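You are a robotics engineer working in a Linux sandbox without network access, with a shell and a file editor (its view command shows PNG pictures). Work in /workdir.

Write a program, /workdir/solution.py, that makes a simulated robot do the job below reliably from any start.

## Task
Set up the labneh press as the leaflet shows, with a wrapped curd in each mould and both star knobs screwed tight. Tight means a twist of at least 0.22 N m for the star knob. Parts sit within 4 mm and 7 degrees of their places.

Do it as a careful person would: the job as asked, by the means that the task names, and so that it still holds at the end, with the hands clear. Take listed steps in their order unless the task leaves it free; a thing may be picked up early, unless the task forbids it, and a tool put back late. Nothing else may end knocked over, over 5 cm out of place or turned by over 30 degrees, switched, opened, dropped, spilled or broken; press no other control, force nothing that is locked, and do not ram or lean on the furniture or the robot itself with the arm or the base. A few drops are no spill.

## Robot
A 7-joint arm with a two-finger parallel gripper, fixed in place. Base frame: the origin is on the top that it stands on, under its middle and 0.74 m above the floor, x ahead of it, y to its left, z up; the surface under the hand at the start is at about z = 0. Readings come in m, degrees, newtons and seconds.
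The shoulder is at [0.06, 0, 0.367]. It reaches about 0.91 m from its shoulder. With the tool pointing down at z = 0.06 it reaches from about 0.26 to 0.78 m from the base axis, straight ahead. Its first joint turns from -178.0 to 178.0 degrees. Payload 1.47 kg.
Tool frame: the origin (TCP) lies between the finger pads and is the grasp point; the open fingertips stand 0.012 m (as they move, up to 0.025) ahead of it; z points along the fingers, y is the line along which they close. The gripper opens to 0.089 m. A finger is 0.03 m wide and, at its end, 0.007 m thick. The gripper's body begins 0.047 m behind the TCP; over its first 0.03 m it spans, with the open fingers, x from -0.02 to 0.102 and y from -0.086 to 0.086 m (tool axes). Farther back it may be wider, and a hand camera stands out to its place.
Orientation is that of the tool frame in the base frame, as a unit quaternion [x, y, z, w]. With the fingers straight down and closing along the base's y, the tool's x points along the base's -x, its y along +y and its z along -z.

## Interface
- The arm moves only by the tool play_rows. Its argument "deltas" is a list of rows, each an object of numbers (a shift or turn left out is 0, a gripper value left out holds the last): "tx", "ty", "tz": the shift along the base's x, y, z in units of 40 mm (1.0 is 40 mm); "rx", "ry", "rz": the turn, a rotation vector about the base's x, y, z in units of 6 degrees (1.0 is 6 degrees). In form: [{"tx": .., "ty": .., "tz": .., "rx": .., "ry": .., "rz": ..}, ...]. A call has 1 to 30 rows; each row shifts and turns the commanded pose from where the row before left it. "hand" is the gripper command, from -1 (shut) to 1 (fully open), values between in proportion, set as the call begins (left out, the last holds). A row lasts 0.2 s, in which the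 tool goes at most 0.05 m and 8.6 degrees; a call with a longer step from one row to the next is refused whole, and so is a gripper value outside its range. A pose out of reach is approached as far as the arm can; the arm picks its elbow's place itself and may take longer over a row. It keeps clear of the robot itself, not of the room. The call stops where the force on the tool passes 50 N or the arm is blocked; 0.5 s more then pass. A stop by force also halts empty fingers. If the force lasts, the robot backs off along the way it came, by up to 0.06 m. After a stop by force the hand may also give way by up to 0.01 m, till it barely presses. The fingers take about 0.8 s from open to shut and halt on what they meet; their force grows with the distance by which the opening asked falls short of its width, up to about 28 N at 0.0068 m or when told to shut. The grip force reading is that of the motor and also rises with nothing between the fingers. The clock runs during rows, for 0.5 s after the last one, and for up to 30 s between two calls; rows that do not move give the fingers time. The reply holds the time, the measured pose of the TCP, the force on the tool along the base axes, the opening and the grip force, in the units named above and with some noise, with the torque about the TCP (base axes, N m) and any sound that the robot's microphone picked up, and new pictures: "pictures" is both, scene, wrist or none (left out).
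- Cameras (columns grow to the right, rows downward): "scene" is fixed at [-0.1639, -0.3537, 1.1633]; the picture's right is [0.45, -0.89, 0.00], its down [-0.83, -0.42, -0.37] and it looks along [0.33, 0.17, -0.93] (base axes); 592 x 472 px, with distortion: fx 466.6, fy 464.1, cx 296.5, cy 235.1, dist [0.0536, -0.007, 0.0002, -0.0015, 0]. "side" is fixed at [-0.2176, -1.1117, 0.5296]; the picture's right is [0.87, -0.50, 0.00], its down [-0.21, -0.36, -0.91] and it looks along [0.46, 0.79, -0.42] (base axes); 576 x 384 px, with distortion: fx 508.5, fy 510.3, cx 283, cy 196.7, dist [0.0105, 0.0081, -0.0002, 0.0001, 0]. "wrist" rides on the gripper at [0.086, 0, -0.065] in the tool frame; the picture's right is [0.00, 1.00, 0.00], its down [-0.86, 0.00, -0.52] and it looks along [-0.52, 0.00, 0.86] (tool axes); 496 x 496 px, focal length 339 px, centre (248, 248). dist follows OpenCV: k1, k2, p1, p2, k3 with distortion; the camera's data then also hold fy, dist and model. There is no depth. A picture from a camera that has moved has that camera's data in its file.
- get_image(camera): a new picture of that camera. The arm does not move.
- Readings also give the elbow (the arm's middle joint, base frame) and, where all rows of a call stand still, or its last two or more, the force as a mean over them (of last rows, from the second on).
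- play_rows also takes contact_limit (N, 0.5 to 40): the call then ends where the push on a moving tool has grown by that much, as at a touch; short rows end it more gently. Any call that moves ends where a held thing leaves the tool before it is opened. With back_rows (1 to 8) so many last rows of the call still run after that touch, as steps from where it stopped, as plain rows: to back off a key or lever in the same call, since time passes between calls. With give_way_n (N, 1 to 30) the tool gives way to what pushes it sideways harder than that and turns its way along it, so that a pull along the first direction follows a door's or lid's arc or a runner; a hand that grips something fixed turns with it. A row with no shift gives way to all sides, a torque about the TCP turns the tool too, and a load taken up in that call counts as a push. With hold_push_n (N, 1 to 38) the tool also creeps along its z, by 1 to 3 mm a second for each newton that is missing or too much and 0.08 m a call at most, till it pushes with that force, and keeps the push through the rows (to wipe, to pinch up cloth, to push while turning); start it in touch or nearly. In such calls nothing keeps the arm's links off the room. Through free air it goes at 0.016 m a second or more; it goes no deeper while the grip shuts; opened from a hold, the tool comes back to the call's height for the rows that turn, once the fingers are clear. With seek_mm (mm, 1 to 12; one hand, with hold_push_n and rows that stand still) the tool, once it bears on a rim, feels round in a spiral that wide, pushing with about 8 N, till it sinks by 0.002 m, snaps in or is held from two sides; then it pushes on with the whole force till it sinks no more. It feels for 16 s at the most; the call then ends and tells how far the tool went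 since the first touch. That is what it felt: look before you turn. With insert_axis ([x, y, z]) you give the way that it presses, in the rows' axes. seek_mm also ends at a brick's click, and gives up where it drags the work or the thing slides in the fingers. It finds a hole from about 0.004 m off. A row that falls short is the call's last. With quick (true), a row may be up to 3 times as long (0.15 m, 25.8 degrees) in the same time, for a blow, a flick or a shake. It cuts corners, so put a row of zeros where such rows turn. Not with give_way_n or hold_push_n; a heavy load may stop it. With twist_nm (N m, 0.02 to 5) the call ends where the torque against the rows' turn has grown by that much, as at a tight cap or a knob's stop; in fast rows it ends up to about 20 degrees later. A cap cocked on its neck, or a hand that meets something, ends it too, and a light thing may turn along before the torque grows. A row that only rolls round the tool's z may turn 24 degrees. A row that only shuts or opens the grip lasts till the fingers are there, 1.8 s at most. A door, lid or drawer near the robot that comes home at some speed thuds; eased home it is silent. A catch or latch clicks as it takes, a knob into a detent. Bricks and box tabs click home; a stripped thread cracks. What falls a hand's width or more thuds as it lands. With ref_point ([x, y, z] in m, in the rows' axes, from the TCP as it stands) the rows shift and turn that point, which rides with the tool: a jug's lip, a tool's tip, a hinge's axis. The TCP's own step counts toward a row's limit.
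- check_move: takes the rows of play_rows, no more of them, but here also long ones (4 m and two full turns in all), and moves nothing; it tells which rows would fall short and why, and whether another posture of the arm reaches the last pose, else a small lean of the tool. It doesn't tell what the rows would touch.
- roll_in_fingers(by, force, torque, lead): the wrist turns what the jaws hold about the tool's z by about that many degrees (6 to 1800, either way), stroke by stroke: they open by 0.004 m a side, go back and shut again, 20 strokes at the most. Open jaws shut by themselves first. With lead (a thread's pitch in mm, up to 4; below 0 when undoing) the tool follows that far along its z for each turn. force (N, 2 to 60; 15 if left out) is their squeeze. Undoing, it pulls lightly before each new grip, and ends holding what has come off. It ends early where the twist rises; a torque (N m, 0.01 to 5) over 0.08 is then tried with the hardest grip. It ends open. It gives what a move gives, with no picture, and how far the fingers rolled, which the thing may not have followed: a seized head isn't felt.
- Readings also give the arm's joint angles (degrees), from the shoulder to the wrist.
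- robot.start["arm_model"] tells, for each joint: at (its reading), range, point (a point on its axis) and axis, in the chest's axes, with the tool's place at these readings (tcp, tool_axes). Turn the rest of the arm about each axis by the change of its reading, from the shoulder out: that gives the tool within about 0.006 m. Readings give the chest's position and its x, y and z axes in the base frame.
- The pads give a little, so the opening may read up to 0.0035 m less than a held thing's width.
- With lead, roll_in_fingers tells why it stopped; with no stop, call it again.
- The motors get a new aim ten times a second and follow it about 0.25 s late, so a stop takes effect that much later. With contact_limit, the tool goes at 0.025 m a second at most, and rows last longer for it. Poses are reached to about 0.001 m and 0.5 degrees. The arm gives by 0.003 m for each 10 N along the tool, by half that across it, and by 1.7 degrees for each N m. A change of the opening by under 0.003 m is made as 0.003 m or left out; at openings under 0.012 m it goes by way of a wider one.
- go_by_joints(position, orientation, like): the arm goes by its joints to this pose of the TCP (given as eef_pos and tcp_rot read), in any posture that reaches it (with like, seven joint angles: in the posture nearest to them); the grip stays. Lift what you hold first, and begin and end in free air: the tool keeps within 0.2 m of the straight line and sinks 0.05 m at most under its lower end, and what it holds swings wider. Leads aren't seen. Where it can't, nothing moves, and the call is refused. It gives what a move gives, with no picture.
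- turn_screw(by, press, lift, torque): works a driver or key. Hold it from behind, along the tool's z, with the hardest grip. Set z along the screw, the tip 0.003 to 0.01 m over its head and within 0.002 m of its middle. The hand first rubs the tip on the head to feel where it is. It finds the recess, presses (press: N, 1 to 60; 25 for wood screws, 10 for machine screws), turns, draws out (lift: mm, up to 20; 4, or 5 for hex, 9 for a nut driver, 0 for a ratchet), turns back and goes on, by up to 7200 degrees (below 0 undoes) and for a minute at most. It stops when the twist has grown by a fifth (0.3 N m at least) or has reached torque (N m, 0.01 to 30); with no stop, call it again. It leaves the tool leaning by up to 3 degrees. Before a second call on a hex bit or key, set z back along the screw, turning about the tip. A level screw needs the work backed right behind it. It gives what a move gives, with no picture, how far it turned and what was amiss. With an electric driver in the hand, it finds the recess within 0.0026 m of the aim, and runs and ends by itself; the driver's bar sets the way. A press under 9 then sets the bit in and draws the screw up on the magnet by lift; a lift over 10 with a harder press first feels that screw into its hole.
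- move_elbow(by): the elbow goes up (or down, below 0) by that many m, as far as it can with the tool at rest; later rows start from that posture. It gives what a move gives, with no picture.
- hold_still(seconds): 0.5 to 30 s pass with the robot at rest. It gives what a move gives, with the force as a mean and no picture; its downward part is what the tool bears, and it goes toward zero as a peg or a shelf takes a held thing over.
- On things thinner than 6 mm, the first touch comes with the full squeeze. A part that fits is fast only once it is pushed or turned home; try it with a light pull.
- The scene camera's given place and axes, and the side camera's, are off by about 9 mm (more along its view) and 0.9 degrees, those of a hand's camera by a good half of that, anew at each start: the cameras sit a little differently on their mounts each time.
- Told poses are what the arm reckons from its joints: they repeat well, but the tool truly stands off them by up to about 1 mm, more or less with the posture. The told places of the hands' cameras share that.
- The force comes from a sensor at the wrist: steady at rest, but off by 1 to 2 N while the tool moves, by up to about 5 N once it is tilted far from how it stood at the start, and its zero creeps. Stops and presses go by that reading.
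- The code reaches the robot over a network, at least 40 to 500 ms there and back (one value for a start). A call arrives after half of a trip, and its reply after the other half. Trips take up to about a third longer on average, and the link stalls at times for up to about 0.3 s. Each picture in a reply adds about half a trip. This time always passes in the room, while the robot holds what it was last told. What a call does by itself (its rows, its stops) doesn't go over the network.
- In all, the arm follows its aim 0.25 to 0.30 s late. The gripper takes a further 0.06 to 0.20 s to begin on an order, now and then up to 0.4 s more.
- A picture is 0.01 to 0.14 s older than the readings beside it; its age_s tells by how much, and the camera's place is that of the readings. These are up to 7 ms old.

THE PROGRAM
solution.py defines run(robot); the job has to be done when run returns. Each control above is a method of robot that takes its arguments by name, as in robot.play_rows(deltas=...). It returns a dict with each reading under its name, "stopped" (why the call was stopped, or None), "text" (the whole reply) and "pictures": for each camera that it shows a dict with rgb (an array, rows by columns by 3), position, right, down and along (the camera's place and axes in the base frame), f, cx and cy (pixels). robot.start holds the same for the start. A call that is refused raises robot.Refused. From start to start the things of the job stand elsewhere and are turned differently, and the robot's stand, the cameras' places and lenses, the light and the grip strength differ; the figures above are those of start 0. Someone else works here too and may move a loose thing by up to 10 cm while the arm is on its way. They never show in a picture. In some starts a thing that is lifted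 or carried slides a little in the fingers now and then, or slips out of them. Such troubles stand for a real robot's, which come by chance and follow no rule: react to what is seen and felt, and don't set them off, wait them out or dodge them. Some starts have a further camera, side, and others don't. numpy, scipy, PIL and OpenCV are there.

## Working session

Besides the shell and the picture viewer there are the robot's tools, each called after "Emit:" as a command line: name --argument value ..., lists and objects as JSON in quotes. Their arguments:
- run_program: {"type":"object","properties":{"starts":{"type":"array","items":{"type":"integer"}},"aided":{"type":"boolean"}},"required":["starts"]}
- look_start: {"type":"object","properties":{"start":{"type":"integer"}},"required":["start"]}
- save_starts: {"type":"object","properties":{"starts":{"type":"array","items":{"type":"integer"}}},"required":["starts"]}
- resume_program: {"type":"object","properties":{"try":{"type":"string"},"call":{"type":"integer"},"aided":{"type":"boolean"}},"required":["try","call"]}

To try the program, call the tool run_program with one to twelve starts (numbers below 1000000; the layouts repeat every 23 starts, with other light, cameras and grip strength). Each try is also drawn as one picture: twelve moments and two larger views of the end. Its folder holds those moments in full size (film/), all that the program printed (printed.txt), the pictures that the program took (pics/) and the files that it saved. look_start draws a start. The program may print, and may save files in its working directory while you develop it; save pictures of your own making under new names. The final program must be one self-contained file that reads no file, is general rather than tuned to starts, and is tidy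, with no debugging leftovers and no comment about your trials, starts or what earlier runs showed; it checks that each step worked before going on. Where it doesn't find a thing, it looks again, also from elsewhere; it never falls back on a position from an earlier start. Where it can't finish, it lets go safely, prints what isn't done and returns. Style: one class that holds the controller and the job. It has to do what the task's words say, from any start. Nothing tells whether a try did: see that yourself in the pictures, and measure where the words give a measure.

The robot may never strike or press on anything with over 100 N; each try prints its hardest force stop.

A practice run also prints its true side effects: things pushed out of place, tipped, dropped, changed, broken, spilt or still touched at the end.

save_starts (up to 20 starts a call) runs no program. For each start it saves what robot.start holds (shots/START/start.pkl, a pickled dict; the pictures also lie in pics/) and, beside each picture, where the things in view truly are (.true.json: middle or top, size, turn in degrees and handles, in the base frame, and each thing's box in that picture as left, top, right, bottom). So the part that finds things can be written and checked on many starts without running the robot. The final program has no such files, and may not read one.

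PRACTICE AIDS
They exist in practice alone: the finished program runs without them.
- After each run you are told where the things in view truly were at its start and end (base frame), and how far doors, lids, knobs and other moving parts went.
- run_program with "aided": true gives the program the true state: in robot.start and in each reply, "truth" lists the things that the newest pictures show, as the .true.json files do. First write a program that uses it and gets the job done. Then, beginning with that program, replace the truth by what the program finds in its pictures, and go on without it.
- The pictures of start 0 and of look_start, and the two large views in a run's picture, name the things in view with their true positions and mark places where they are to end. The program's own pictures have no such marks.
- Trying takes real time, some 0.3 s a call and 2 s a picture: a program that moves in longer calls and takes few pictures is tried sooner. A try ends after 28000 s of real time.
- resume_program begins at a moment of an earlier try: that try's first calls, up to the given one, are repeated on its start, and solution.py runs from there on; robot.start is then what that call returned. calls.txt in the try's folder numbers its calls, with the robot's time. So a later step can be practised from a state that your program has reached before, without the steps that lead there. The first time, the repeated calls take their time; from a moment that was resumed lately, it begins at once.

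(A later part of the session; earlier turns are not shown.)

```bash
cd /workdir && cat p2_see.py
```

```text
    # ------------------------------------------------------------------ pictures

    def digest(self, picture, place, gap):
        """A wrist picture with the tool's pose, its edges and a colour class for each pixel."""
        tool = np.eye(4)
        axes = Rotation.from_matrix(np.c_[picture["right"], picture["down"], picture["along"]]).as_matrix()
        tool[:3, :3], tool[:3, 3] = axes @ CAMERA[:3, :3].T, place
        image = cv2.GaussianBlur(picture["rgb"].astype(np.float32), (0, 0), 0.7)
        view = SimpleNamespace(tool=tool, gap=gap, image=image, focal=picture["f"],
                               centre=np.array([picture["cx"], picture["cy"]]) - 0.5)
        logs = np.log(cv2.GaussianBlur(image, (0, 0), 0.7) + 4)
        tone = np.dstack([logs[..., 0] - logs[..., 1], logs[..., 1] - logs[..., 2], logs.mean(2)])
        red, yellow = tone[..., 0], tone[..., 1]
        brown = (red > 0.14) & (red < 0.5) & (yellow > 0.03) & (yellow < red + 0.06)
        if brown.mean() > 0.04:
            self.wood_tone = np.median(tone[brown], axis=0)
        red, yellow, light = np.moveaxis(tone - self.wood_tone, 2, 0)
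        view.classes = np.select([red - yellow > 0.2, (yellow - red > 0.11) & (yellow > 0), red > -0.14, light > 0.28],
                                 [RED, TAN, WOOD, LIGHT], DARK).astype(np.uint8)
        bodies = [apply(tool, finger.corners) for finger in hand_model(round(gap * 1000)).fingers]
        hidden = np.zeros_like(view.classes)
        for corners in bodies + [STAND[0].corners]:
            self.paint(hidden, view, corners)
        view.classes[cv2.dilate(hidden, np.ones((7, 7), np.uint8)) > 0] = HIDDEN
        across, down = (cv2.Sobel(image, cv2.CV_32F, dx, 1 - dx) / 8 for dx in (1, 0))
        tensor = np.dstack([(across * across).sum(2), (across * down).sum(2), (down * down).sum(2)])
        view.tensor = cv2.GaussianBlur(tensor, (0, 0), 1.0)
        return view

    def project(self, view, points):
        camera = view.tool @ self.mount
        local = (points - camera[:3, 3]) @ camera[:3, :3]
        return local[..., :2] / np.maximum(local[..., 2:], 0.01) * view.focal + view.centre

    def paint(self, mask, view, corners):
        """Marks the part of the picture that a convex body covers."""
        pixels = np.clip(self.project(view, corners), -5000, 5000).astype(np.int32)
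        cv2.fillConvexPoly(mask, cv2.convexHull(pixels), 1)

    @staticmethod
    def classes_at(view, pixels):
        pixels = np.clip(pixels, -9, 9999).astype(np.float32)
        return cv2.remap(view.classes, pixels[..., 0], pixels[..., 1], cv2.INTER_NEAREST, borderValue=HIDDEN)

    # ------------------------------------------------------------------ outlines

    def outline(self, thing, pose, view, others=()):
        """Visible points of a thing's silhouette and rims, in its own frame, with their normals in the picture."""
        form = SHAPES[thing.kind]
        eye = (view.tool @ self.mount)[:3, 3]
        loops = [body.corners[cv2.convexHull(self.project(view, apply(pose, body.corners)).astype(np.float32),
                                             returnPoints=False)[:, 0]] for body in form.solids]
        if (eye - apply(pose, (0, 0, form.height))) @ pose[:3, 2] > 0:
            loops += form.rims
        points, normals, owners = [], [], []
        for index, loop in enumerate(loops):
            loop = np.r_[loop, loop[:1]]
            pixels = self.project(view, apply(pose, loop))
            steps = np.diff(pixels, axis=0)
            run = np.r_[0, np.cumsum(np.linalg.norm(steps, axis=1) + 1e-9)]
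            marks = np.linspace(0, run[-1], int(np.clip(run[-1] / 3, 12, 260)), endpoint=False) + 0.01
            legs = np.searchsorted(run, marks).clip(1, len(steps)) - 1
            points.append(np.stack([np.interp(marks, run, loop[:, k]) for k in range(3)], 1))
            normals.append(steps[legs, ::-1] * [1, -1] / np.diff(run)[legs, None])
            owners.append(np.full(len(marks), index))
        points, normals, owners = map(np.concatenate, (points, normals, owners))
        world = apply(pose, points)
        seen = self.classes_at(view, self.project(view, world)[None])[0] != HIDDEN
        for index, body in enumerate(form.solids):
            seen &= (owners == index) | ~self.blocks(body, form.hollow, pose, world, eye)
        for other in others:
            for body in SHAPES[other.kind].solids:
                seen &= ~self.blocks(body, SHAPES[other.kind].hollow, other.pose, world, eye)
        return points[seen], normals[seen], seen.mean()

    @staticmethod
    def blocks(body, hollow, pose, points, eye):
        """Which of the points a convex body hides from the eye. A hollow one is open at the top."""
        back = np.linalg.inv(pose)
        near = apply(back, points) @ body.faces[:, :3].T + body.faces[:, 3] + 0.0002
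        far = apply(back, eye) @ body.faces[:, :3].T + body.faces[:, 3]
        crossing = near / np.where(abs(near - far) < 1e-9, 1e-9, near - far)
        enter = np.where(far < near, crossing, 0).max(1).clip(0)
        leave = np.where(far > near, crossing, 1)
        through_top = hollow & (enter == 0) & (body.faces[leave.argmin(1), 2] > 0.6)
        return (enter < leave.min(1).clip(max=1)) & ~through_top

    @staticmethod
    def nudged(pose, pivot, axes, step):
        """The pose shifted and turned about a pivot by a step given along these axes."""
        return frame(pivot + axes @ step[:3], axes @ step[3:]) @ shifted(pose, -pivot)

    def sweep(self, thing, pose, views, ranges, axes=np.eye(3), others=()):
        """Of the poses on a grid of steps round this one, the one that lies best on edges, and how well."""
        steps = np.array(list(product(*ranges)), float)
        pivot = apply(pose, (0, 0, SHAPES[thing.kind].height / 2))
        turns = Rotation.from_rotvec(steps[:, 3:] @ axes.T, degrees=True).as_matrix()
        scores, count = np.zeros(len(steps)), 1
        for view in views:
            points, normals, _ = self.outline(thing, pose, view, others)
            if len(points) < 10:
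                continue
            every = len(points) // 150 + 1
            arms, (nx, ny) = apply(pose, points[::every]) - pivot, normals[::every].T
            moved = arms @ turns.transpose(0, 2, 1) + (pivot + steps[:, :3] @ axes.T)[:, None]
            pixels = np.clip(self.project(view, moved), -9, 9999).astype(np.float32)
            tensor = cv2.remap(view.tensor, pixels[..., 0], pixels[..., 1], cv2.INTER_LINEAR)
            strength = np.sqrt((tensor * np.c_[nx * nx, 2 * nx * ny, ny * ny]).sum(2).clip(0))
            scores += (strength / (strength + 10)).sum(1)
            count += len(arms)
        size = (abs(steps) / (abs(steps).max(0) + 1e-9)).max(1)
        best = np.argmax(scores * (1 - 0.04 * size) - 1e-6 * size)
        return self.nudged(pose, pivot, axes, steps[best]), scores[best] / count

    @staticmethod
    def find_edges(view, pixels, normals, reach):
        """How far along each normal the nearest clear edge lies, and whether there is one."""
        offsets = np.arange(-reach - 1, reach + 1.01, 0.5)
        lines = pixels[:, None] + offsets[:, None] * normals[:, None]
        colours = np.dstack([map_coordinates(view.image[..., k], [lines[..., 1], lines[..., 0]], order=1,
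                                             mode="nearest") for k in range(3)])
        slope = np.linalg.norm(colours[:, 2:] - colours[:, :-2], axis=2)
        before, at, after = slope[:, :-2], slope[:, 1:-1], slope[:, 2:]
        offsets = offsets[2:-2]
        merit = np.where((at >= before) & (at > after) & (at > 6), at / (1 + (offsets / reach) ** 2), 0)
        best = np.arange(len(pixels)), merit.argmax(1)
        bend = np.minimum(before[best] - 2 * at[best] + after[best], -1e-6)
        return offsets[best[1]] + 0.25 * (before[best] - after[best]) / bend, merit[best] > 0

    def fit(self, thing, pose, views, spread, axes=np.eye(3), others=(), reaches=(4, 3, 2, 2), calibrate=False):
        """Draws a thing's outline onto the edges. Returns the pose and the share of the outline that lies on one.

        spread says how far the pose may be off, along and about the axes. With calibrate, the
        camera's place on the hand is fitted as well.
        """
        spread = np.r_[spread, np.array([0.006] * 3 + [0.8] * 3) * calibrate] + 1e-8
        total, support = np.zeros(12), 0.0
        for reach in reaches:
            pivot = apply(pose, (0, 0, SHAPES[thing.kind].height / 2))
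            slopes, errors, count = [], [], 0
            for view in views:
                points, normals, _ = self.outline(thing, pose, view, others)
                if len(points) < 10:
                    continue
                count += len(points)
                world, camera = apply(pose, points), view.tool @ self.mount
                offsets, found = self.find_edges(view, self.project(view, world), normals, reach)
                local = (world - camera[:3, 3]) @ camera[:3, :3]
                pull = np.c_[normals, -(normals * local[:, :2]).sum(1) / local[:, 2]] * view.focal / local[:, 2:]
                push = pull @ camera[:3, :3].T
                slopes.append(np.c_[push @ axes, np.radians(np.cross(world - pivot, push) @ axes),
                                    -pull, -np.radians(np.cross(local, pull))][found])
                errors.append(offsets[found])
            if sum(map(len, errors)) < 10:
                return pose, 0.0
            slopes, errors = np.concatenate(slopes) * spread, np.concatenate(errors)
            step = np.zeros(12)
            for scale in (reach, reach / 2, reach / 4, reach / 4):
                weighted = slopes.T * 0.3 / (1 + ((errors - slopes @ step) / scale) ** 2)
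                step = np.linalg.solve(weighted @ slopes + np.eye(12), weighted @ errors - total)
            support = np.sum(abs(errors - slopes @ step) < 1.0) / count
            total += step
            step = step * spread
            pose = self.nudged(pose, pivot, axes, step[:6])
            self.mount = self.mount @ frame(step[6:9], step[9:])
        return pose, support

    def colour_match(self, thing, pose, views, others=()):
        """The share of the thing's silhouette that has its colour, and how much of that colour lies round it."""
        form, inside, around = SHAPES[thing.kind], [], []
        for view in views:
            mask, hidden = np.zeros_like(view.classes), (view.classes == HIDDEN).astype(np.uint8)
            for body in form.solids:
                self.paint(mask, view, apply(pose, body.corners))
            for other in others:
                if other.pose[2, 3] > pose[2, 3] + 0.001:
                    for body in SHAPES[other.kind].solids:
                        self.paint(hidden, view, apply(other.pose, body.corners))
            band = cv2.dilate(mask, np.ones((11, 11), np.uint8)) - cv2.dilate(mask, np.ones((5, 5), np.uint8))
            for pixels, region in ((inside, mask), (around, band)):
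                pixels.append(np.isin(view.classes[(region > 0) & (hidden == 0)], form.colours))
        return tuple(np.concatenate(pixels).sum() / (sum(map(len, pixels)) + 1) for pixels in (inside, around))

    # ------------------------------------------------------------------ finding things

    def top_map(self, views, z, cell, middle, span):
        """For each cell of a level grid, how many views see each colour class there."""
        ticks = np.arange(-span, span, cell)
        xs, ys = np.meshgrid(middle[0] + ticks, middle[1] + ticks)
        grid = np.dstack([xs, ys, np.full_like(xs, z)])
        votes = np.zeros((*xs.shape, 6), np.float32)
        for view in views:
            votes += np.eye(6, dtype=np.float32)[self.classes_at(view, self.project(view, grid))]
        votes[..., HIDDEN] = 0
        return grid, votes / np.maximum(votes.sum(2, keepdims=True), 1)

    def find_table(self, views):
        """The corners of the wooden top."""
        grid, votes = self.top_map(views, 0, 0.005, (0.3, 0), 0.95)
        wood = cv2.morphologyEx((votes[..., WOOD] > 0.3).astype(np.uint8), cv2.MORPH_OPEN, np.ones((5, 5), np.uint8))
        _, labels, stats, _ = cv2.connectedComponentsWithStats(wood)
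        points = grid[labels == 1 + stats[1:, cv2.CC_STAT_AREA].argmax()][:, :2].astype(np.float32)
        self.table = cv2.approxPolyDP(cv2.convexHull(points), 0.012, True)[:, 0]

    def inset(self, place):
        """How far a place lies within the table's edge."""
        return cv2.pointPolygonTest(self.table, (float(place[0]), float(place[1])), True)

    def blobs(self, kind, views, middle, span):
        """Poses at which a patch of the kind's colour and size stands out from what lies round it."""
        form = SHAPES[kind]
        body = form.solids[0]
        cell = float(np.clip(form.radius / 14, 0.002, 0.008))
        z = 0 if kind == "leaflet" else body.corners[:, 2].mean()
        grid, votes = self.top_map(views, z, cell, middle, span)
        colour, known = votes[..., list(form.colours)].sum(2), votes.sum(2)
        half, rim = int(form.radius / cell) + 8, 9
        yaws = np.arange(0, 180, 6) if form.radius > 0.05 else [0]
        scores = []
        for yaw in yaws:
            inner = np.zeros((2 * half + 1,) * 2, np.float32)
            corners = apply(frame(turn=(0, 0, yaw)), body.corners)[:, :2] / cell + half
            cv2.fillConvexPoly(inner, cv2.convexHull(corners.round().astype(np.int32)), 1)
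            outer = cv2.dilate(inner, cv2.getStructuringElement(cv2.MORPH_ELLIPSE, (rim + 4,) * 2))
            outer -= cv2.dilate(inner, np.ones((3, 3), np.uint8))
            shares = [cv2.filter2D(colour, -1, k) / np.maximum(cv2.filter2D(known, -1, k), 0.6 * k.sum())
                      for k in (inner, outer)]
            scores.append(shares[0] - shares[1])
        score, turn = np.max(scores, axis=0), np.argmax(scores, axis=0)
        peaks = np.argwhere((score > 0.25) & (score >= cv2.dilate(score, np.ones((half,) * 2, np.uint8))))
        peaks = sorted(map(tuple, peaks), key=lambda peak: -score[peak])
        margin = -0.03 if kind == "leaflet" else 0.005
        return [frame((*grid[peak][:2], 0), (0, 0, yaws[turn[peak]])) for peak in peaks
                if self.inset(grid[peak]) > margin][:8]

    def neighbours(self, thing):
        """The things that may hide part of this one."""
        if self.held:
            self.held.pose = self.tool @ self.held.in_hand
        return [other for other in self.things if other is not thing and other.kind not in ("leaflet", "slate")
                and distance(other.pose, thing.pose) < 0.08 + SHAPES[other.kind].radius + SHAPES[thing.kind].radius]

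    def measure(self, thing, views, slack=0.008):
        """Measures a thing that is near its believed pose. Returns the pose and a quality from 0 to 1."""
        form, pose, others = SHAPES[thing.kind], thing.pose, self.neighbours(thing)
        views = [view for view in views if self.outline(thing, pose, view, others)[2] > 0.12]
        if not views:
            return pose, 0.0
        shifts = np.linspace(-slack, slack, 17)
        yaws = np.arange(-4, 4.1, 1) if form.radius > 0.05 else [0]
        starts = [pose @ frame(turn=(0, 0, yaw)) for yaw in (range(-30, 30, 10) if form.period == 60 else [0])]
        pose = max((self.sweep(thing, start, views, (shifts, shifts, [0], [0], [0], yaws), others=others)
                    for start in starts), key=lambda swept: swept[1])[0]
        return self.rate(thing, pose, views, (0.005, 0.005, 0, 0, 0, 5 * bool(form.period)), others)

    def rate(self, thing, pose, views, spread, others):
        """The fitted pose, and a quality from how its outline and colour agree with the views."""
        pose, support = self.fit(thing, pose, views, spread, others=others)
        inside, around = self.colour_match(thing, pose, views, others)
        return pose, support * inside * (1 - around * (pose[2, 3] < 0.015))

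    def measure_askew(self, thing, views, tilts):
        """Measures a thing that may lie higher or lower than believed, at any of these tilts."""
        form, others = SHAPES[thing.kind], self.neighbours(thing)
        middle, steps = frame((0, 0, form.height / 2)), np.linspace(-0.012, 0.012, 9)
        level = frame((thing.pose @ middle)[:3, 3], (0, 0, yaw_of(thing.pose)))
        turns = [turn for tilt in tilts for turn in ring(tilt, 0, count=1 + int(14 * np.sin(np.radians(tilt)) ** 0.5))]
        swept = sorted((self.sweep(thing, level @ frame(turn=turn) @ np.linalg.inv(middle), views,
                                   (steps, steps, steps, [0], [0], [0]), others=others) for turn in turns),
                       key=lambda result: -result[1])
        spread = (0.004, 0.004, 0.004, 10, 10, 10 * bool(form.period))
        pose, quality = max((self.rate(thing, self.fit(thing, pose, views, spread, pose[:3, :3], others, (6, 5, 4))[0],
                                       views, spread, others) for pose, _ in swept[:4]), key=lambda result: result[1])
        if tilt_of(pose) < 3.5:
            pose = frame(pose[:3, 3], (0, 0, yaw_of(pose)))
        return shifted(pose, (0, 0, -min(0.0, apply(pose, form.corners)[:, 2].min()))), quality

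    def detect(self, kinds, views, middle=(0.3, 0), span=0.9, slack=0.008):
        """Things of these kinds that the views show standing on the table, the surest first."""
        found = []
        for kind in kinds:
            for pose in self.blobs(kind, views, middle, span):
                if kind == "leaflet" and pose[:2, 1] @ pose[:2, 3] < 0:
                    pose = pose @ frame(turn=(0, 0, 180))
                thing = SimpleNamespace(kind=kind, pose=pose, placed=False, troubles=0)
                if not self.taken(thing):
                    thing.pose, thing.quality = self.measure(thing, views, 0.024 if kind == "leaflet" else slack)
                    found.append(thing)
        return sorted(found, key=lambda thing: -thing.quality)

    @staticmethod
    def overlaps(first, second, margin=0.0):
        """Whether either thing's middle lies over the other, or with a margin, whether they come that near."""
        def depth(over, under):
            footprint = cv2.convexHull(apply(under.pose, SHAPES[under.kind].corners)[:, :2].astype(np.float32))
            inside = cv2.pointPolygonTest(footprint, tuple(map(float, over.pose[:2, 3])), True)
            return inside + (margin and margin + min(SHAPES[over.kind].radius, 0.03))
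        return max(depth(first, second), depth(second, first)) > 0

    def taken(self, thing):
        """Whether a thing would stand where a known one does."""
        return any(self.overlaps(thing, other) for other in self.things if {thing.kind, other.kind} != {"slate", "curd"})

    def all_of(self, kind):
        return [thing for thing in self.things if thing.kind == kind]

    def take_stock(self, kinds, views, **where):
        """Adds what the views show of these kinds to the known things."""
        for thing in self.detect([kind for kind in kinds if len(self.all_of(kind)) < COUNTS[kind]], views, **where):
            if thing.quality > 0.2 and len(self.all_of(thing.kind)) < COUNTS[thing.kind] and not self.taken(thing):
                self.things.append(thing)
```

```bash
cd /workdir && cat p3_move.py
```

```text
    # ------------------------------------------------------------------ moving

    def read(self, reply):
        self.reply, self.gap = reply, reply["finger_gap"]
        self.tool = frame(reply["eef_pos"], Rotation.from_quat(reply["tcp_rot"]).as_rotvec(degrees=True))
        return reply

    def play(self, rows, **options):
        return self.read(self.robot.play_rows(deltas=rows, **options))

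    def rows(self, poses):
        """The rows that lead from where the tool is through these poses."""
        steps = [np.r_[(after - before)[:3, 3] / 0.04, turn_between(before, after) / 6]
                 for before, after in zip([self.tool, *poses], poses)]
        return [dict(zip(("tx", "ty", "tz", "rx", "ry", "rz"), step.tolist())) for step in steps]

    def follow(self, poses, **options):
        """Goes through the poses and comes to rest. Returns why it was stopped, if it was."""
        for first in range(0, len(poses), 27):
            stopped = self.play(self.rows(poses[first:first + 27]) + [{}] * 3, **options)["stopped"]
            if stopped:
                return stopped
        return None

    def move(self, pose, step=0.02, **options):
        return self.follow(line(self.tool, pose, step), **options)

    def set_gap(self, gap):
        self.play([{}], hand=float(np.clip(2 * gap / OPEN - 1, -1, 1)))

    def look(self):
        reply = self.play([{}], pictures="wrist")
        return self.digest(reply["pictures"]["wrist"], self.tool[:3, 3], self.gap)

    def clearance(self, tool, gap, load=None, skip=()):
        """The least room between the room's things and the hand at this pose, with its load."""
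        hand = hand_model(round(gap * 1000))
        points, needs = [apply(tool, hand.points), [wrist_of(tool)]], [hand.room, [0.065]]
        if load:
            points.append(apply(tool @ load.in_hand, SHAPES[load.kind].skin))
            needs.append(np.zeros(len(points[-1])))
        points, needs = np.concatenate(points), np.concatenate(needs)
        bodies = [(thing.pose, body) for thing in self.things if not any(thing is other for other in (self.held, *skip))
                  for body in SHAPES[thing.kind].solids] + [(np.eye(4), body) for body in STAND + self.room]
        least = 0.05
        for pose, body in bodies:
            corners = apply(pose, body.corners)
            near = np.maximum(corners.min(0) - points, points - corners.max(0)).max(1) - needs < least
            if near.any():
                beyond = (points[near] - pose[:3, 3]) @ pose[:3, :3] @ body.faces[:, :3].T + body.faces[:, 3]
                least = min(least, (beyond.max(1) - needs[near]).min())
        return least

    def lowest(self, tool, gap, load=None):
        """The height of the lowest point of the hand and its load."""
        low = apply(tool, hand_model(round(gap * 1000)).points)[:, 2].min()
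        return min(low, apply(tool @ load.in_hand, SHAPES[load.kind].corners)[:, 2].min()) if load else low

    def route(self, goal):
        """The lowest clear way to a pose, round the first joint, or None."""
        start, end = to_polar(self.tool), to_polar(goal)
        start[3] = wrap(start[3] + self.reply["joint angles"][6]) - self.reply["joint angles"][6]
        ways = [[start, end]] if distance(self.tool, goal) < 0.06 else []
        for floor in np.arange(0.07, 0.33, 0.035):
            tops = [key + np.eye(6)[2] * max(0.0, floor - self.lowest(from_polar(key), self.gap, self.held))
                    for key in (start, end)]
            for nearest in (0.24, 0.32):
                inner = [np.r_[np.clip(top[0], nearest, 0.62), top[1:]] for top in tops]
                ways += [[start, *inner, end], [start, tops[0], *inner, tops[1], end]]
        for keys in ways:
            poses = [pose for first, second in zip(keys, keys[1:]) if abs(second - first).max() > 1e-6
                     for pose in arc(first, second)] or [goal]
            steps = (pose for before, after in zip([self.tool, *poses], poses) for pose in line(before, after, 0.02))
            if all(self.clearance(pose, self.gap, self.held)
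                   > min(ROOM, 0.12 * distance(pose, self.tool), 0.12 * distance(pose, goal)) for pose in steps):
                return poses
        return None

    def reaches(self, poses, further=()):
        """Whether the arm can follow a way and then go straight on through some more poses."""
        poses = poses[::-(len(poses) // 26 + 1)][::-1] + list(further)
        return "would fall short" not in self.robot.check_move(deltas=self.rows(poses))

    def travel(self, goal, further=()):
        """Goes to a pose if there is a clear way and the further poses can be reached from it."""
        poses = self.route(goal)
        if not poses or not self.reaches(poses, further):
            return False
        stopped = self.follow(poses)
        if stopped:
            raise Trouble(f"the arm was stopped on its way: {stopped}")
        return True

    def take_posture(self, joints, bearing):
        """Changes the arm's posture, high over the table at this bearing."""
        gate = from_polar((0.27, bearing, 0.27, 0, 0, 0))
        if not self.travel(gate):
            return False
        try:
            self.read(self.robot.go_by_joints(position=gate[:3, 3].tolist(), like=[bearing + joints[0], *joints[1:]],
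                                              orientation=Rotation.from_matrix(gate[:3, :3]).as_quat().tolist()))
        except self.robot.Refused:
            return False
        self.play([{}] * 2)
        return True

    def travel_to_one(self, options, what):
        """Goes to the first option that can be reached, in another posture if need be.

        An option begins with a pose and the poses that have to be reachable from there.
        """
        if options:
            radius, bearing = to_polar(options[0][0])[:2]
            wrist_over = abs(self.reply["joint angles"][4]) > 90
            for posture in (None, ELBOW_UP, *WRIST_OVER)[int(wrist_over and radius > 0.26):4 if radius < 0.3 else 2]:
                if posture is None or self.take_posture(posture, bearing):
                    for option in options:
                        if self.travel(*option[:2]):
                            return option
        raise Trouble(f"{what} is out of reach")

    def eye_pose(self, target, reach, spin, inward=0.0):
        """The tool's pose from which the camera looks at a point from this far."""
        pose = from_polar((0, to_polar(frame(target))[1], 0, spin, 0, inward))
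        return shifted(pose, target - apply(pose @ self.mount, (0, 0, reach)))
```

```bash
cd /workdir && cat p4_job.py
```

```text
    # ------------------------------------------------------------------ the survey

    def scan(self, poses):
        """Pictures from those of these poses that can be reached."""
        return [self.look() for pose in poses if self.travel(pose)]

    def survey(self):
        """Looks over the table, calibrates the camera on the press base and finds the things."""
        self.travel(from_polar((0.38, to_polar(self.tool)[1], 0.36, 0, 0, 0)))
        views = self.scan(map(from_polar, SURVEY))
        self.find_table(views)
        self.take_stock(("leaflet", "base"), views, slack=0.016)
        if not (self.all_of("leaflet") and self.all_of("base")):
            raise Trouble("the press base or the leaflet is not to be seen")
        self.base = self.all_of("base")[0]
        self.find_walls()
        close = self.calibrate(views)
        for thing in self.things:
            thing.pose = self.measure(thing, close if thing is self.base else views)[0]
        self.take_stock(COUNTS, views + close)

    def find_walls(self):
        """Keeps the hand from the wall behind the leaflet and from what stands beside the table."""
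        middle, size, yaw = cv2.minAreaRect(self.table)
        for quarter in range(4):
            side = frame((*middle, 0), (0, 0, yaw + 90 * quarter))
            wall = side[:2, 0] @ self.all_of("leaflet")[0].pose[:2, 1] > 0.7
            edge = size[quarter % 2] / 2 + (0 if wall else 0.05)
            self.room.append(solid(apply(side, block((edge, edge + 1), (-2, 2), (-0.1, 2 if wall else 0.15)))))

    def calibrate(self, views):
        """Fits the camera's place on the hand to pictures of the press base from all round."""
        middle = apply(self.base.pose, (0, 0, SLAB_TOP))
        stands = ((0, -30), (-55, 0), (-125, -8), (-90, -20), (0, 0), (55, 0), (125, -8), (90, -20))
        close = self.scan(self.eye_pose(middle, 0.33, spin, inward) for spin, inward in stands)
        level = (0.005, 0.005, 0, 0, 0, 3)
        self.base.pose = self.fit(self.base, self.base.pose, views + close, level, reaches=(12, 9, 6, 4), calibrate=True)[0]
        self.base.pose, support = self.fit(self.base, self.base.pose, close, level, calibrate=True)
        if len(close) < 3 or support < 0.5:
            raise Trouble("the camera could not be calibrated on the press base")
        return close

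    def look_round(self, point, reach):
        """Up to three pictures of a point from different sides."""
        stands = ((0, -30), (-70, 0), (70, 0), (0, 10), (-50, -30), (50, -30), (-40, 20), (40, 20), (0, -50))
        poses = (self.eye_pose(point, reach, spin, inward) for spin, inward in stands)
        return list(islice((self.look() for pose in poses if self.travel(pose)), 3))

    def study(self, thing):
        """Measures a thing that may lean on another."""
        views = self.look_round(apply(thing.pose, (0, 0, SHAPES[thing.kind].height / 2)), 0.26)
        pose, quality = self.measure_askew(thing, views, (0, 14, 28))
        self.note("study", thing, pose, views, quality)
        if quality > 0.3:
            thing.pose = pose

    def search(self, kind, place=None):
        """Looks for a missing thing, first round a place and then over the whole table."""
        count = len(self.all_of(kind))
        self.set_gap(OPEN)
        if place is not None:
            self.take_stock([kind], self.look_round(place * [1, 1, 0], 0.36), middle=place, span=0.25)
        for turn in (0, 20, -20):
            if len(self.all_of(kind)) > count:
                return
            self.take_stock([kind], self.scan(from_polar(np.add(key, (0, turn, 0, 0, 0, 0))) for key in SURVEY))
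        if len(self.all_of(kind)) == count:
            raise Trouble(f"a {kind} is not to be seen")

    # ------------------------------------------------------------------ picking up

    @staticmethod
    def strain(tool):
        """How awkward a pose is for the arm."""
        key = to_polar(tool)
        if np.linalg.norm(wrist_of(tool) - SHOULDER) > 0.645 or abs(key[3]) > 160:
            return np.inf
        return abs(key[3]) / 90 + np.hypot(*key[4:]) / 10

    @staticmethod
    def grasps(kind, lean):
        """The tool's poses that hold a part, in the part's frame, leaning about the line of closing."""
        part = PARTS[kind]
        heel = 0.011 * np.clip(lean / 24, -1, 1)
        tip = part.tip + (0.015 - abs(heel)) * np.sin(np.radians(abs(lean)))
        return [frame(turn=(0, 0, yaw)) @ frame((part.spot[0], y, tip)) @ DOWN @ frame(turn=(0, lean, 0))
                @ frame((heel, 0, -tip_lead(part.width)))
                for yaw, y in product(part.yaws, {part.spot[1], -part.spot[1]})]

    def approach(self, thing):
        """Brings the open hand over a part. Returns the grasp and its lean."""
        part, back, options = PARTS[thing.kind], frame((0, 0, -0.06)), []
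        for lean in (0, 12, -12, 24, -24, 36, -36):
            ranked = []
            for grasp in self.grasps(thing.kind, lean):
                tool = thing.pose @ grasp
                if self.strain(tool) < np.inf and self.lowest(tool, part.width) > 0.001:
                    room = min(self.clearance(pose, part.opening, skip=[thing]) for pose in (tool, tool @ back))
                    if room > 0.002:
                        ranked.append((self.strain(tool) - 100 * min(room, 0.02), tool @ back, [tool], grasp, lean))
            options += [option[1:] for option in sorted(ranked, key=lambda option: option[0])[:4]]
        return self.travel_to_one(options, f"the {thing.kind}")[2:]

    def pick(self, thing):
        """Takes a part and lifts it. Returns whether it is held straight."""
        part = PARTS[thing.kind]
        self.set_gap(part.opening)
        if any(self.overlaps(thing, slate, 0.01) for slate in self.all_of("slate")):
            self.study(thing)
        for _ in range(4):
            grasp, lean = self.approach(thing)
            before, view = thing.pose, self.look()
            thing.pose, quality = self.measure(thing, [view], 0.012)
            self.note("hover", thing, views=[view], q=quality)
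            if quality < 0.3:
                raise Trouble(f"the {thing.kind} is not where it was")
            if distance(before, thing.pose) < 0.008 and np.linalg.norm(turn_between(before, thing.pose)) < 12:
                break
        tool = thing.pose @ grasp
        self.move(tool @ frame((0, 0, -0.01 - SHAPES[thing.kind].height + part.tip)))
        if self.move(tool, 0.005, contact_limit=6):
            raise Trouble(f"the fingers met something at the {thing.kind}")
        thing.in_hand = np.linalg.inv(self.tool) @ thing.pose
        thing.in_hand[1, 3] = np.linalg.inv(grasp)[1, 3]
        self.set_gap(part.width - CURD_SQUEEZE if thing.kind == "curd" else 0)
        self.held = thing
        view = self.look()
        seen, support = self.see_held(view, thing.in_hand)
        self.note("held", thing, view.tool @ seen, [view], support)
        log("   bias", ((seen - thing.in_hand)[:3, 3] * 1000).round(2), turn_between(thing.in_hand, seen).round(2))
        if not self.gripping() or support < 0.3:
            self.held = None
            raise Trouble(f"the {thing.kind} is not in the fingers")
        thing.seems = np.linalg.inv(thing.in_hand) @ seen
        stopped = self.move(tool @ frame((0, 0, -0.05)), 0.012)
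        if stopped:
            raise Trouble(f"lifting the {thing.kind}: {stopped}")
        return lean == 0 and tilt_of(thing.pose) < 4

    def gripping(self):
        """Whether the fingers' opening and force fit the held part."""
        if self.held.kind == "curd":
            return self.reply["grip_force"] > 0.7
        return -0.0025 < self.gap - PARTS[self.held.kind].width < 0.005

    def see_held(self, view, in_hand):
        """Where the held part shows in the tool frame, if it is near this pose, and how clearly."""
        thing, axes = self.held, view.tool[:3, :3]
        pose, support = self.fit(thing, view.tool @ in_hand, [view], (0.003, 0, 0.003, 0, 4, 0), axes)
        return np.linalg.inv(view.tool) @ pose, support

    def check_hold(self, view):
        """Follows a slide of the held part in the fingers. Returns whether it was a large one."""
        thing, steps = self.held, np.linspace(-0.012, 0.012, 25)
        before = thing.in_hand @ thing.seems
        seen, support = self.see_held(view, before)
        swept = self.sweep(thing, view.tool @ before, [view], (steps, [0], steps, [0], np.arange(-15, 16, 3), [0]),
                           view.tool[:3, :3])[0]
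        other, other_support = self.see_held(view, np.linalg.inv(view.tool) @ swept)
        if other_support > support + 0.05:
            seen, support = self.see_held(view, other)
        self.note("held", thing, view.tool @ seen @ np.linalg.inv(thing.seems), [view], support)
        log("   slide", ((seen - before)[:3, 3] * 1000).round(2), turn_between(before, seen).round(2))
        if not self.gripping() or support < 0.3:
            raise Trouble(f"the {thing.kind} has shifted or slipped from the fingers")
        shift, turn = distance(before, seen), np.linalg.norm(turn_between(before, seen))
        if shift > 0.0008 or turn > 1.5:
            thing.in_hand = seen @ np.linalg.inv(thing.seems)
        return shift > 0.003 or turn > 3

    # ------------------------------------------------------------------ putting down

    def carry(self, goals, rise, load=None):
        """Brings the held part over one of these poses and returns that pose."""
        thing, ranked = self.held, []
        wide = max(self.gap, PARTS[thing.kind].width) + 0.012
        for goal in goals:
            tool = goal @ np.linalg.inv(thing.in_hand)
            if self.strain(tool) < np.inf and self.lowest(tool, self.gap) > 0.0005:
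                room = min(self.clearance(shifted(tool, (0, 0, z)), gap, load)
                           for z in (0, rise) for gap in (self.gap, wide))
                deeper = shifted(tool, (0, 0, -0.025 if thing.kind == "knob" and not load else -0.008))
                if room > 0:
                    ranked.append((self.strain(tool) - 100 * min(room, 0.03),
                                   shifted(tool, (0, 0, rise + 0.02)), [deeper], goal))
        options = [option[1:] for option in sorted(ranked, key=lambda option: option[0])[:8]]
        return self.travel_to_one(options, f"the place for the {thing.kind}")[2]

    def lower(self, tool, part):
        """Lowers the held part till it touches. Returns how far the tool is still above this pose."""
        end = shifted(tool, (0, 0, 0 if part.drop else -0.008))
        for _ in range(4):
            before = self.tool
            stopped = self.move(end, 0.003, contact_limit=5)
            left = self.tool[2, 3] - tool[2, 3]
            log("   contact", bool(stopped), ((self.tool - tool)[:3, 3] * 1000).round(2))
            if not self.gripping():
                raise Trouble(f"the {self.held.kind} has slipped from the fingers")
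            if not stopped or left < part.play or distance(before, self.tool) < 0.001:
                break
        return left

    def release(self, rise):
        """Lets go and draws the hand up."""
        thing = self.held
        self.set_gap(max(self.gap, PARTS[thing.kind].width) + 0.012)
        self.held = None
        self.move(shifted(self.tool, (0, 0, rise + 0.03)))
        return thing

    def set_down(self):
        """Stands the held part on a free piece of the table."""
        thing = self.held
        radius = SHAPES[thing.kind].radius
        taken = np.concatenate([apply(other.pose, SHAPES[other.kind].skin) for other in self.things if other is not thing])

        def merit(spot):
            free = min(np.hypot(*(taken[:, :2] - spot[:2, 3]).T).min(), self.inset(spot[:2, 3]))
            return min(free - radius, 0.06) - 0.04 * distance(spot, self.tool)

        spots = [frame(from_polar((r, bearing, 0, 0, 0, 0))[:3, 3])
                 for r in np.arange(0.3, 0.61, 0.05) for bearing in range(-100, 81, 6)]
        goal = self.carry([spot @ frame(turn=(0, 0, yaw)) for spot in sorted(spots, key=merit)[-4:]
                           for yaw in ALL_ROUND], 0.01, thing)
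        self.check_hold(self.look())
        tool = goal @ np.linalg.inv(thing.in_hand)
        self.move(shifted(tool, (0, 0, 0.012)))
        self.move(shifted(tool, (0, 0, -0.01)), 0.003, contact_limit=4)
        thing.pose = goal
        self.release(0.01)

    def seat(self, host, place):
        """Puts the held part at this place on its host, and checks that it sits there."""
        thing = self.held
        part, period = PARTS[thing.kind], SHAPES[thing.kind].period
        for _ in range(4):
            goals = [host.pose @ frame(place, (0, 0, yaw)) @ frame((0, 0, part.drop))
                     for yaw in ((0, 180) if period == 180 else ALL_ROUND)]
            on_host = np.linalg.inv(host.pose) @ self.carry(goals, part.rise - part.drop)
            view = self.look()
            if self.check_hold(view):
                continue
            self.check_host(host, view)
            tool = host.pose @ on_host @ np.linalg.inv(thing.in_hand)
            self.aim(shifted(tool, (0, 0, part.rise - part.drop + 0.004)))
            left = self.lower(tool, part)
            if left > part.play:
                self.play([{}] * 3, hold_push_n=6, seek_mm=4, insert_axis=[0, 0, -1])
                left = self.tool[2, 3] - tool[2, 3]
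                log("   seek", ((self.tool - tool)[:3, 3] * 1000).round(2))
            if left < part.play:
                break
            self.move(shifted(self.tool, (0, 0, part.rise - part.drop + 0.02 - left)), 0.006)
        else:
            raise Trouble(f"the {thing.kind} does not go into its place")
        goal = thing.pose = host.pose @ on_host @ frame((0, 0, -part.drop))
        self.release(part.rise - part.drop)
        view = self.look()
        thing.pose, quality = self.measure(thing, [view], 0.004)
        self.note("placed", thing, views=[view], q=quality)
        log("   placed change", ((thing.pose - goal)[:3, 3] * 1000).round(2))
        if quality < 0.2 or distance(thing.pose, goal) > 0.0035:
            raise Trouble(f"the {thing.kind} does not sit in its place")
        thing.placed = True

    def check_host(self, host, view):
        """Measures the thing that the held part is to go on, from the posture that will put it there."""
        spread = (0.0008, 0.0008, 0.0005, 0, 0, 0.3 * bool(SHAPES[host.kind].period))
        pose, support = self.fit(host, host.pose, [view], spread, others=self.neighbours(host))
        self.note("host", host, pose, [view], support)
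        log("   host change", ((pose - host.pose)[:3, 3] * 1000).round(2))
        if support > 0.4:
            host.pose = pose

    def aim(self, pose):
        """Goes to a pose more exactly than one move does."""
        for _ in range(3):
            self.move(pose)
            log("   aim error", ((self.tool - pose)[:3, 3] * 1000).round(2))
            if np.hypot(*(self.tool - pose)[:2, 3]) < 0.0004:
                break

    # ------------------------------------------------------------------ the job

    def install(self, kind, host, place):
        """Fetches a part of this kind and seats it on its host, trying anew where that goes wrong."""
        for attempt in range(8):
            if all(thing.placed for thing in self.all_of(kind)):
                self.search(kind)
            loose = sorted((thing for thing in self.all_of(kind) if not thing.placed), key=lambda thing: thing.troubles)
            thing = loose[0]
            try:
                if not self.pick(thing):
                    self.set_down()
                    self.pick(thing)
                self.seat(host, place)
                return thing
            except Trouble as trouble:
                log("TROUBLE", trouble)
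                self.recover(thing)
        raise Trouble(f"the {kind} could not be put in its place")

    def recover(self, thing):
        """Sets a part down if it is still held, and else finds it again."""
        thing.troubles += 1
        if self.held:
            self.play([{}] * 4)
            if self.gripping():
                self.set_down()
                return
            thing.pose, self.held = self.tool @ thing.in_hand, None
        self.set_gap(PARTS[thing.kind].opening)
        self.move(self.tool @ frame((0, 0, -0.04)))
        self.things = [other for other in self.things if other is not thing]
        self.search(thing.kind, thing.pose[:3, 3])

    def measure_knob(self, knob):
        """Measures where a knob is on its rod, and above all how high."""
        view, axis = self.look(), knob.pose[:2, 3]
        heights = np.arange(-0.006, 0.0061, 0.0005)
        pose = self.sweep(knob, knob.pose, [view], ([0], [0], heights, [0], [0], [0]))[0]
        knob.pose = pose
        knob.pose = self.measure(knob, [view], 0.001)[0]
        knob.pose, support = self.fit(knob, knob.pose, [view], (0.0005, 0.0005, 0.002, 0, 0, 3))
        self.note("knob", knob, views=[view], q=support)
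        if support < 0.3:
            raise Trouble("a knob is not on its rod")

    def turn_knob(self, knob, degrees):
        """Screws a knob down by up to this much. Returns how far it turned and whether it came tight."""
        part = PARTS["knob"]
        self.set_gap(part.opening)
        if np.hypot(*(self.tool - knob.pose)[:2, 3]) > 0.005:
            tools = sorted((knob.pose @ grasp for grasp in self.grasps("knob", 0)), key=self.strain)
            self.travel_to_one([(shifted(tool, (0, 0, 0.03)), [shifted(tool, (0, 0, -0.015))]) for tool in tools[:3]], "a knob")
            self.measure_knob(knob)
        tool = shifted(self.tool, apply(knob.pose, (0, 0, part.tip + tip_lead(part.width))) - self.tool[:3, 3])
        self.aim(frame(tool[:3, 3], (0, 0, yaw_of(tool @ DOWN))) @ DOWN)
        reply = self.read(self.robot.roll_in_fingers(by=float(degrees), force=25, torque=TWIST, lead=PITCH * 1000))
        turned = reply.get("fingers rolled", 0)
        knob.pose = shifted(knob.pose, (0, 0, -PITCH * turned / 360))
        self.measure_knob(knob)
        return turned, "twist" in (reply["stopped"] or "")

    def run_down(self, knob):
        """Screws a knob down till it is just on its collar."""
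        for _ in range(8):
            left = knob.pose[2, 3] - self.base.pose[2, 3] - KNOB_Z
            if left < 0.0008 or self.turn_knob(knob, min(1080, (left - 0.0003) / PITCH * 360))[1]:
                return
        raise Trouble("a knob does not go down its rod")

    def tighten(self, knobs):
        """Turns the knobs by turns till each in a row is tight at once."""
        firm = 0
        for knob in islice(cycle(knobs), 16):
            turned, tight = self.turn_knob(knob, 360)
            firm = (firm + 1 if turned < 45 else 1) * tight
            if firm == 2:
                return
        raise Trouble("the knobs do not come tight")

    def assemble(self):
        self.survey()
        log("mount", (np.linalg.inv(CAMERA) @ self.mount)[:3, 3] * 1000, turn_between(CAMERA, self.mount))
        for thing in self.things:
            self.note("found", thing, q=thing.quality)
        tray = self.install("tray", self.base, (0, 0, SLAB_TOP))
        moulds = [self.install("mould", tray, (x, 0, FLOOR)) for x in (-SEAT_X, SEAT_X)]
        for mould in moulds:
            self.install("curd", mould, (0, 0, FLOOR))
        for mould in moulds:
            self.install("plunger", mould, (0, 0, FLOOR + SHAPES["curd"].height))
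        self.install("bar", self.base, (0, 0, BAR_Z))
        for x in (-ROD_X, ROD_X):
            self.install("collar", self.base, (x, 0, COLLAR_Z))
        knobs = []
        for x in (-ROD_X, ROD_X):
            knobs.append(self.install("knob", self.base, (x, 0, KNOB_ON_Z)))
            self.run_down(knobs[-1])
        self.tighten(knobs[::-1])

    def run(self):
        self.assemble()
        self.move(shifted(self.tool, (0, 0, 0.08)))


def run(robot):
    LabnehPress(robot).run()
```

```bash
cd /workdir && cat dev.py devrun.py quick.py full.py tl.py sum.sh mkstate.py; ls runs; ls runs/015_start3 | head -80
```

```text
import pickle, time, traceback
np.set_printoptions(precision=4, suppress=True, linewidth=170)
LOG = open('log.txt', 'w')
def log(*a):
    print(*a, file=LOG, flush=True)
class Spy:
    def __init__(s, robot):
        s.r = robot; s.n = 0; s.start = robot.start; s.Refused = robot.Refused
    def __getattr__(s, name):
        f = getattr(s.r, name)
        def g(**k):
            s.n += 1
            r = f(**k)
            o = {a: b for a, b in k.items() if a != 'deltas'}
            if name == 'check_move':
                if 'would fall short' in r: log(f'  #{s.n} check', str(r['would fall short'])[:200])
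            else:
                extra = {a[:12]: (b[:70] if isinstance(b, str) and name == 'play_rows' else b) for a, b in r.items() if a not in ('mean force', 'text', 'clock', 'eef_pos', 'tcp_rot', 'force', 'torque', 'finger_gap', 'grip_force', 'joint angles', 'elbow', 'chest position', 'chest axes', 'pictures', 'truth') and b}
                log(f"  #{s.n} t{r['clock']:.0f} {name[:4]}{len(k.get('deltas', []))}", o or '', r['eef_pos'], 'F', r['force'], 'g', r['finger_gap'], r['grip_force'], 'q', [round(x) for x in r['joint angles']], extra or '')
            return r
        return g
class Dev(LabnehPress):
    nview = 0; truth = []
    def look(s):
        v = super().look(); s.nview += 1; v.n = s.nview
        p = dict(s.reply['pictures']['wrist']); p.update(tcp=s.tool[:3, 3], gap=s.gap, mount=s.mount, truth=s.reply.get('truth'), things=[(t.kind, t.pose) for t in s.things], held=(s.held.kind, s.held.in_hand) if s.held else None)
        pickle.dump(p, open(f'v{v.n:03d}.pkl', 'wb')); log('view', v.n)
        s.truth = s.reply.get('truth') or []
        return v
    def note(s, what, thing, pose=None, views=(), q=None):
        pose = thing.pose if pose is None else pose
        c = apply(pose, (0, 0, SHAPES[thing.kind].height / 2)); e = ''
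        T = s.truth['things'] if isinstance(s.truth, dict) else s.truth
        T = [o for o in T if thing.kind in o['name']]
        if T:
            o = min(T, key=lambda o: np.linalg.norm(c - o['centre'])); e = f"err {((c - o['centre']) * 1000).round(1)} true tilt {o['tilt']} yaw {o['yaw']}"
        log(what, thing.kind, pose[:3, 3], f'yaw {yaw_of(pose):.1f} tilt {tilt_of(pose):.1f}', '' if q is None else f'q {q:.2f}', e)
        for v in views[-1:]:
            im = np.ascontiguousarray(v.image.clip(0, 255).astype(np.uint8)[..., ::-1])
            pts = s.outline(thing, pose, v)[0]
            for x, y in s.project(v, apply(pose, pts))[::2]:
                if 0 <= x < 495 and 0 <= y < 495: im[int(round(y)), int(round(x))] = (0, 255, 0)
            cv2.imwrite(f'o{v.n:03d}_{what}_{thing.kind}.jpg', im)
    def dump(s, name):
        pickle.dump({k: v for k, v in s.__dict__.items() if k not in ('robot', 'reply', 'truth')}, open(name, 'wb'))
    def install(s, *a):
        s.dump(f'state{s.robot.n:03d}.pkl'); log('==== install', a[0], 'state', s.robot.n)
        return super().install(*a)
    def recover(s, thing):
        s.dump(f'state{s.robot.n:03d}_rec.pkl')
        r = s.robot.r.get_image(camera='scene'); s.robot.n += 1; cv2.imwrite(f'rec{s.robot.n:03d}.jpg', r['pictures']['scene']['rgb'][..., ::-1])
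        T = r.get('truth') or []; T = T['things'] if isinstance(T, dict) else T
        log('   truth', [(o['centre'], o['tilt']) for o in T if thing.kind in o['name']], 'tool', s.tool[:3, 3])
        return super().recover(thing)
    if QUICK:
        def run_down(s, knob): s.turn_knob(knob, 200)
        def tighten(s, knobs): pass
def run(robot):
    job = Dev(Spy(robot))
    try:
        job.run()
    except Exception:
        log(traceback.format_exc()); print(traceback.format_exc()[-300:])
    pickle.dump({k: v for k, v in job.__dict__.items() if k not in ('robot', 'reply')}, open('state.pkl', 'wb'))

QUICK = True

QUICK = False
import sys,time,pickle,glob
from truth import things
src=open('/workdir/p1_geo.py').read()+open('/workdir/p2_see.py').read()+open('/workdir/p3_move.py').read()+open('/workdir/p4_job.py').read()
exec(src)
from mont import mont
np.set_printoptions(precision=4,suppress=True,linewidth=150)
def log(*a): pass
def new(start=0):
    j=LabnehPress(SimpleNamespace(start=pickle.load(open(f'/workdir/shots/{start}/start.pkl','rb'))));j.note=lambda *a,**k:None;return j
def load(j,f,state=False):
    p=pickle.load(open(f,'rb'));v=j.digest(p,p['tcp'],p['gap']);v.p=p;v.rgb=p['rgb']
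    if state:
        j.mount=p['mount'].copy();j.tool=v.tool;j.gap=p['gap']
        j.things=[SimpleNamespace(kind=k,pose=q,placed=False) for k,q in p['things']]
    return v
def T(kind,pose): return SimpleNamespace(kind=kind,pose=pose,placed=False)
def draw(j,v,items,scale=2,crop=None):
    im=cv2.resize(np.ascontiguousarray(v.rgb[...,::-1]),None,fx=scale,fy=scale,interpolation=cv2.INTER_CUBIC);P=[]
    for it in items:
        pts=it if isinstance(it,np.ndarray) else apply(it.pose,j.outline(it,it.pose,v)[0])
        px=(j.project(v,pts)+.5)*scale-.5;P.append(px)
        for x,y in px: cv2.circle(im,(int(round(x)),int(round(y))),1 if scale>1.5 else 0,(0,255,0),-1)
    if crop and len(np.concatenate(P)):
        c=np.concatenate(P).mean(0).astype(int).clip(crop//2,496*scale-crop//2).astype(int);im=im[c[1]-crop//2:c[1]+crop//2,c[0]-crop//2:c[0]+crop//2]
    return im
PAL=np.array([[0,0,0],[40,70,120],[90,90,90],[230,230,230],[0,200,255],[0,0,255]],np.uint8)
#!/bin/bash
# compact summary of a run's log
grep -v '^  #\|^view\|^found\|aim error\|^host\|^Traceback\|^  File\|^    \S\|^     ' $1/log.txt | sed -E 's/\[ ?-?0\.[0-9]+ +-?0?\.[0-9]* +-?0\.[0-9]* *\] yaw [-0-9.]+ //; s/true tilt ([0-9]+) yaw [-0-9.]*/T\1/; s/tilt 0.0 //; s/ +/ /g; s/\[ /[/g; s/ \]/]/g; s/ change//; s/==== install/\n==/' | tr '\n' '|' | sed 's/|==/\n==/g' | cut -c1-${2:-1200}; echo
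import sys,base64,zlib
open('/workdir/state.py','w').write("import base64,zlib\nSTATE=pickle.loads(zlib.decompress(base64.b64decode(%r)))\n"%base64.b64encode(zlib.compress(open(sys.argv[1],'rb').read())).decode())
003_start0
004_start0
005_start19
006_start19
007_start19
008_start0
008_start1
008_start11
008_start12
008_start14
008_start21
008_start3
008_start9
009_start19
010_start19
011_start19
012_start19
013_start1
013_start2
014_start2
015_start0
015_start1
015_start2
015_start3
calls.txt
film
film.png
log.txt
o013_hover_tray.jpg
o017_hover_tray.jpg
o018_held_tray.jpg
o019_held_tray.jpg
o019_host_base.jpg
o020_placed_tray.jpg
o021_hover_mould.jpg
o022_held_mould.jpg
o023_held_mould.jpg
o024_hover_mould.jpg
o025_held_mould.jpg
o026_held_mould.jpg
o026_host_tray.jpg
o027_placed_mould.jpg
o028_hover_mould.jpg
o029_held_mould.jpg
o030_held_mould.jpg
o031_hover_mould.jpg
o032_held_mould.jpg
o033_held_mould.jpg
o034_hover_mould.jpg
o035_held_mould.jpg
o036_held_mould.jpg
o037_hover_mould.jpg
o038_held_mould.jpg
o039_held_mould.jpg
o040_hover_mould.jpg
o041_held_mould.jpg
o042_held_mould.jpg
o043_hover_mould.jpg
o044_held_mould.jpg
o045_held_mould.jpg
o046_hover_mould.jpg
o047_held_mould.jpg
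o048_held_mould.jpg
o049_hover_mould.jpg
o050_held_mould.jpg
o051_held_mould.jpg
pics
printed.txt
rec045.jpg
rec123.jpg
rec141.jpg
rec159.jpg
rec177.jpg
rec195.jpg
rec213.jpg
rec231.jpg
rec249.jpg
solution.py
state.pkl
state038.pkl
state044_rec.pkl
state076.pkl
state113.pkl
state122_rec.pkl
state140_rec.pkl
state158_rec.pkl
state176_rec.pkl
state194_rec.pkl
state212_rec.pkl
state230_rec.pkl
state248_rec.pkl
v001.pkl
v002.pkl
v003.pkl
v004.pkl
v005.pkl
v006.pkl
v007.pkl
v008.pkl
v009.pkl
v010.pkl
v011.pkl
v012.pkl
v013.pkl
```

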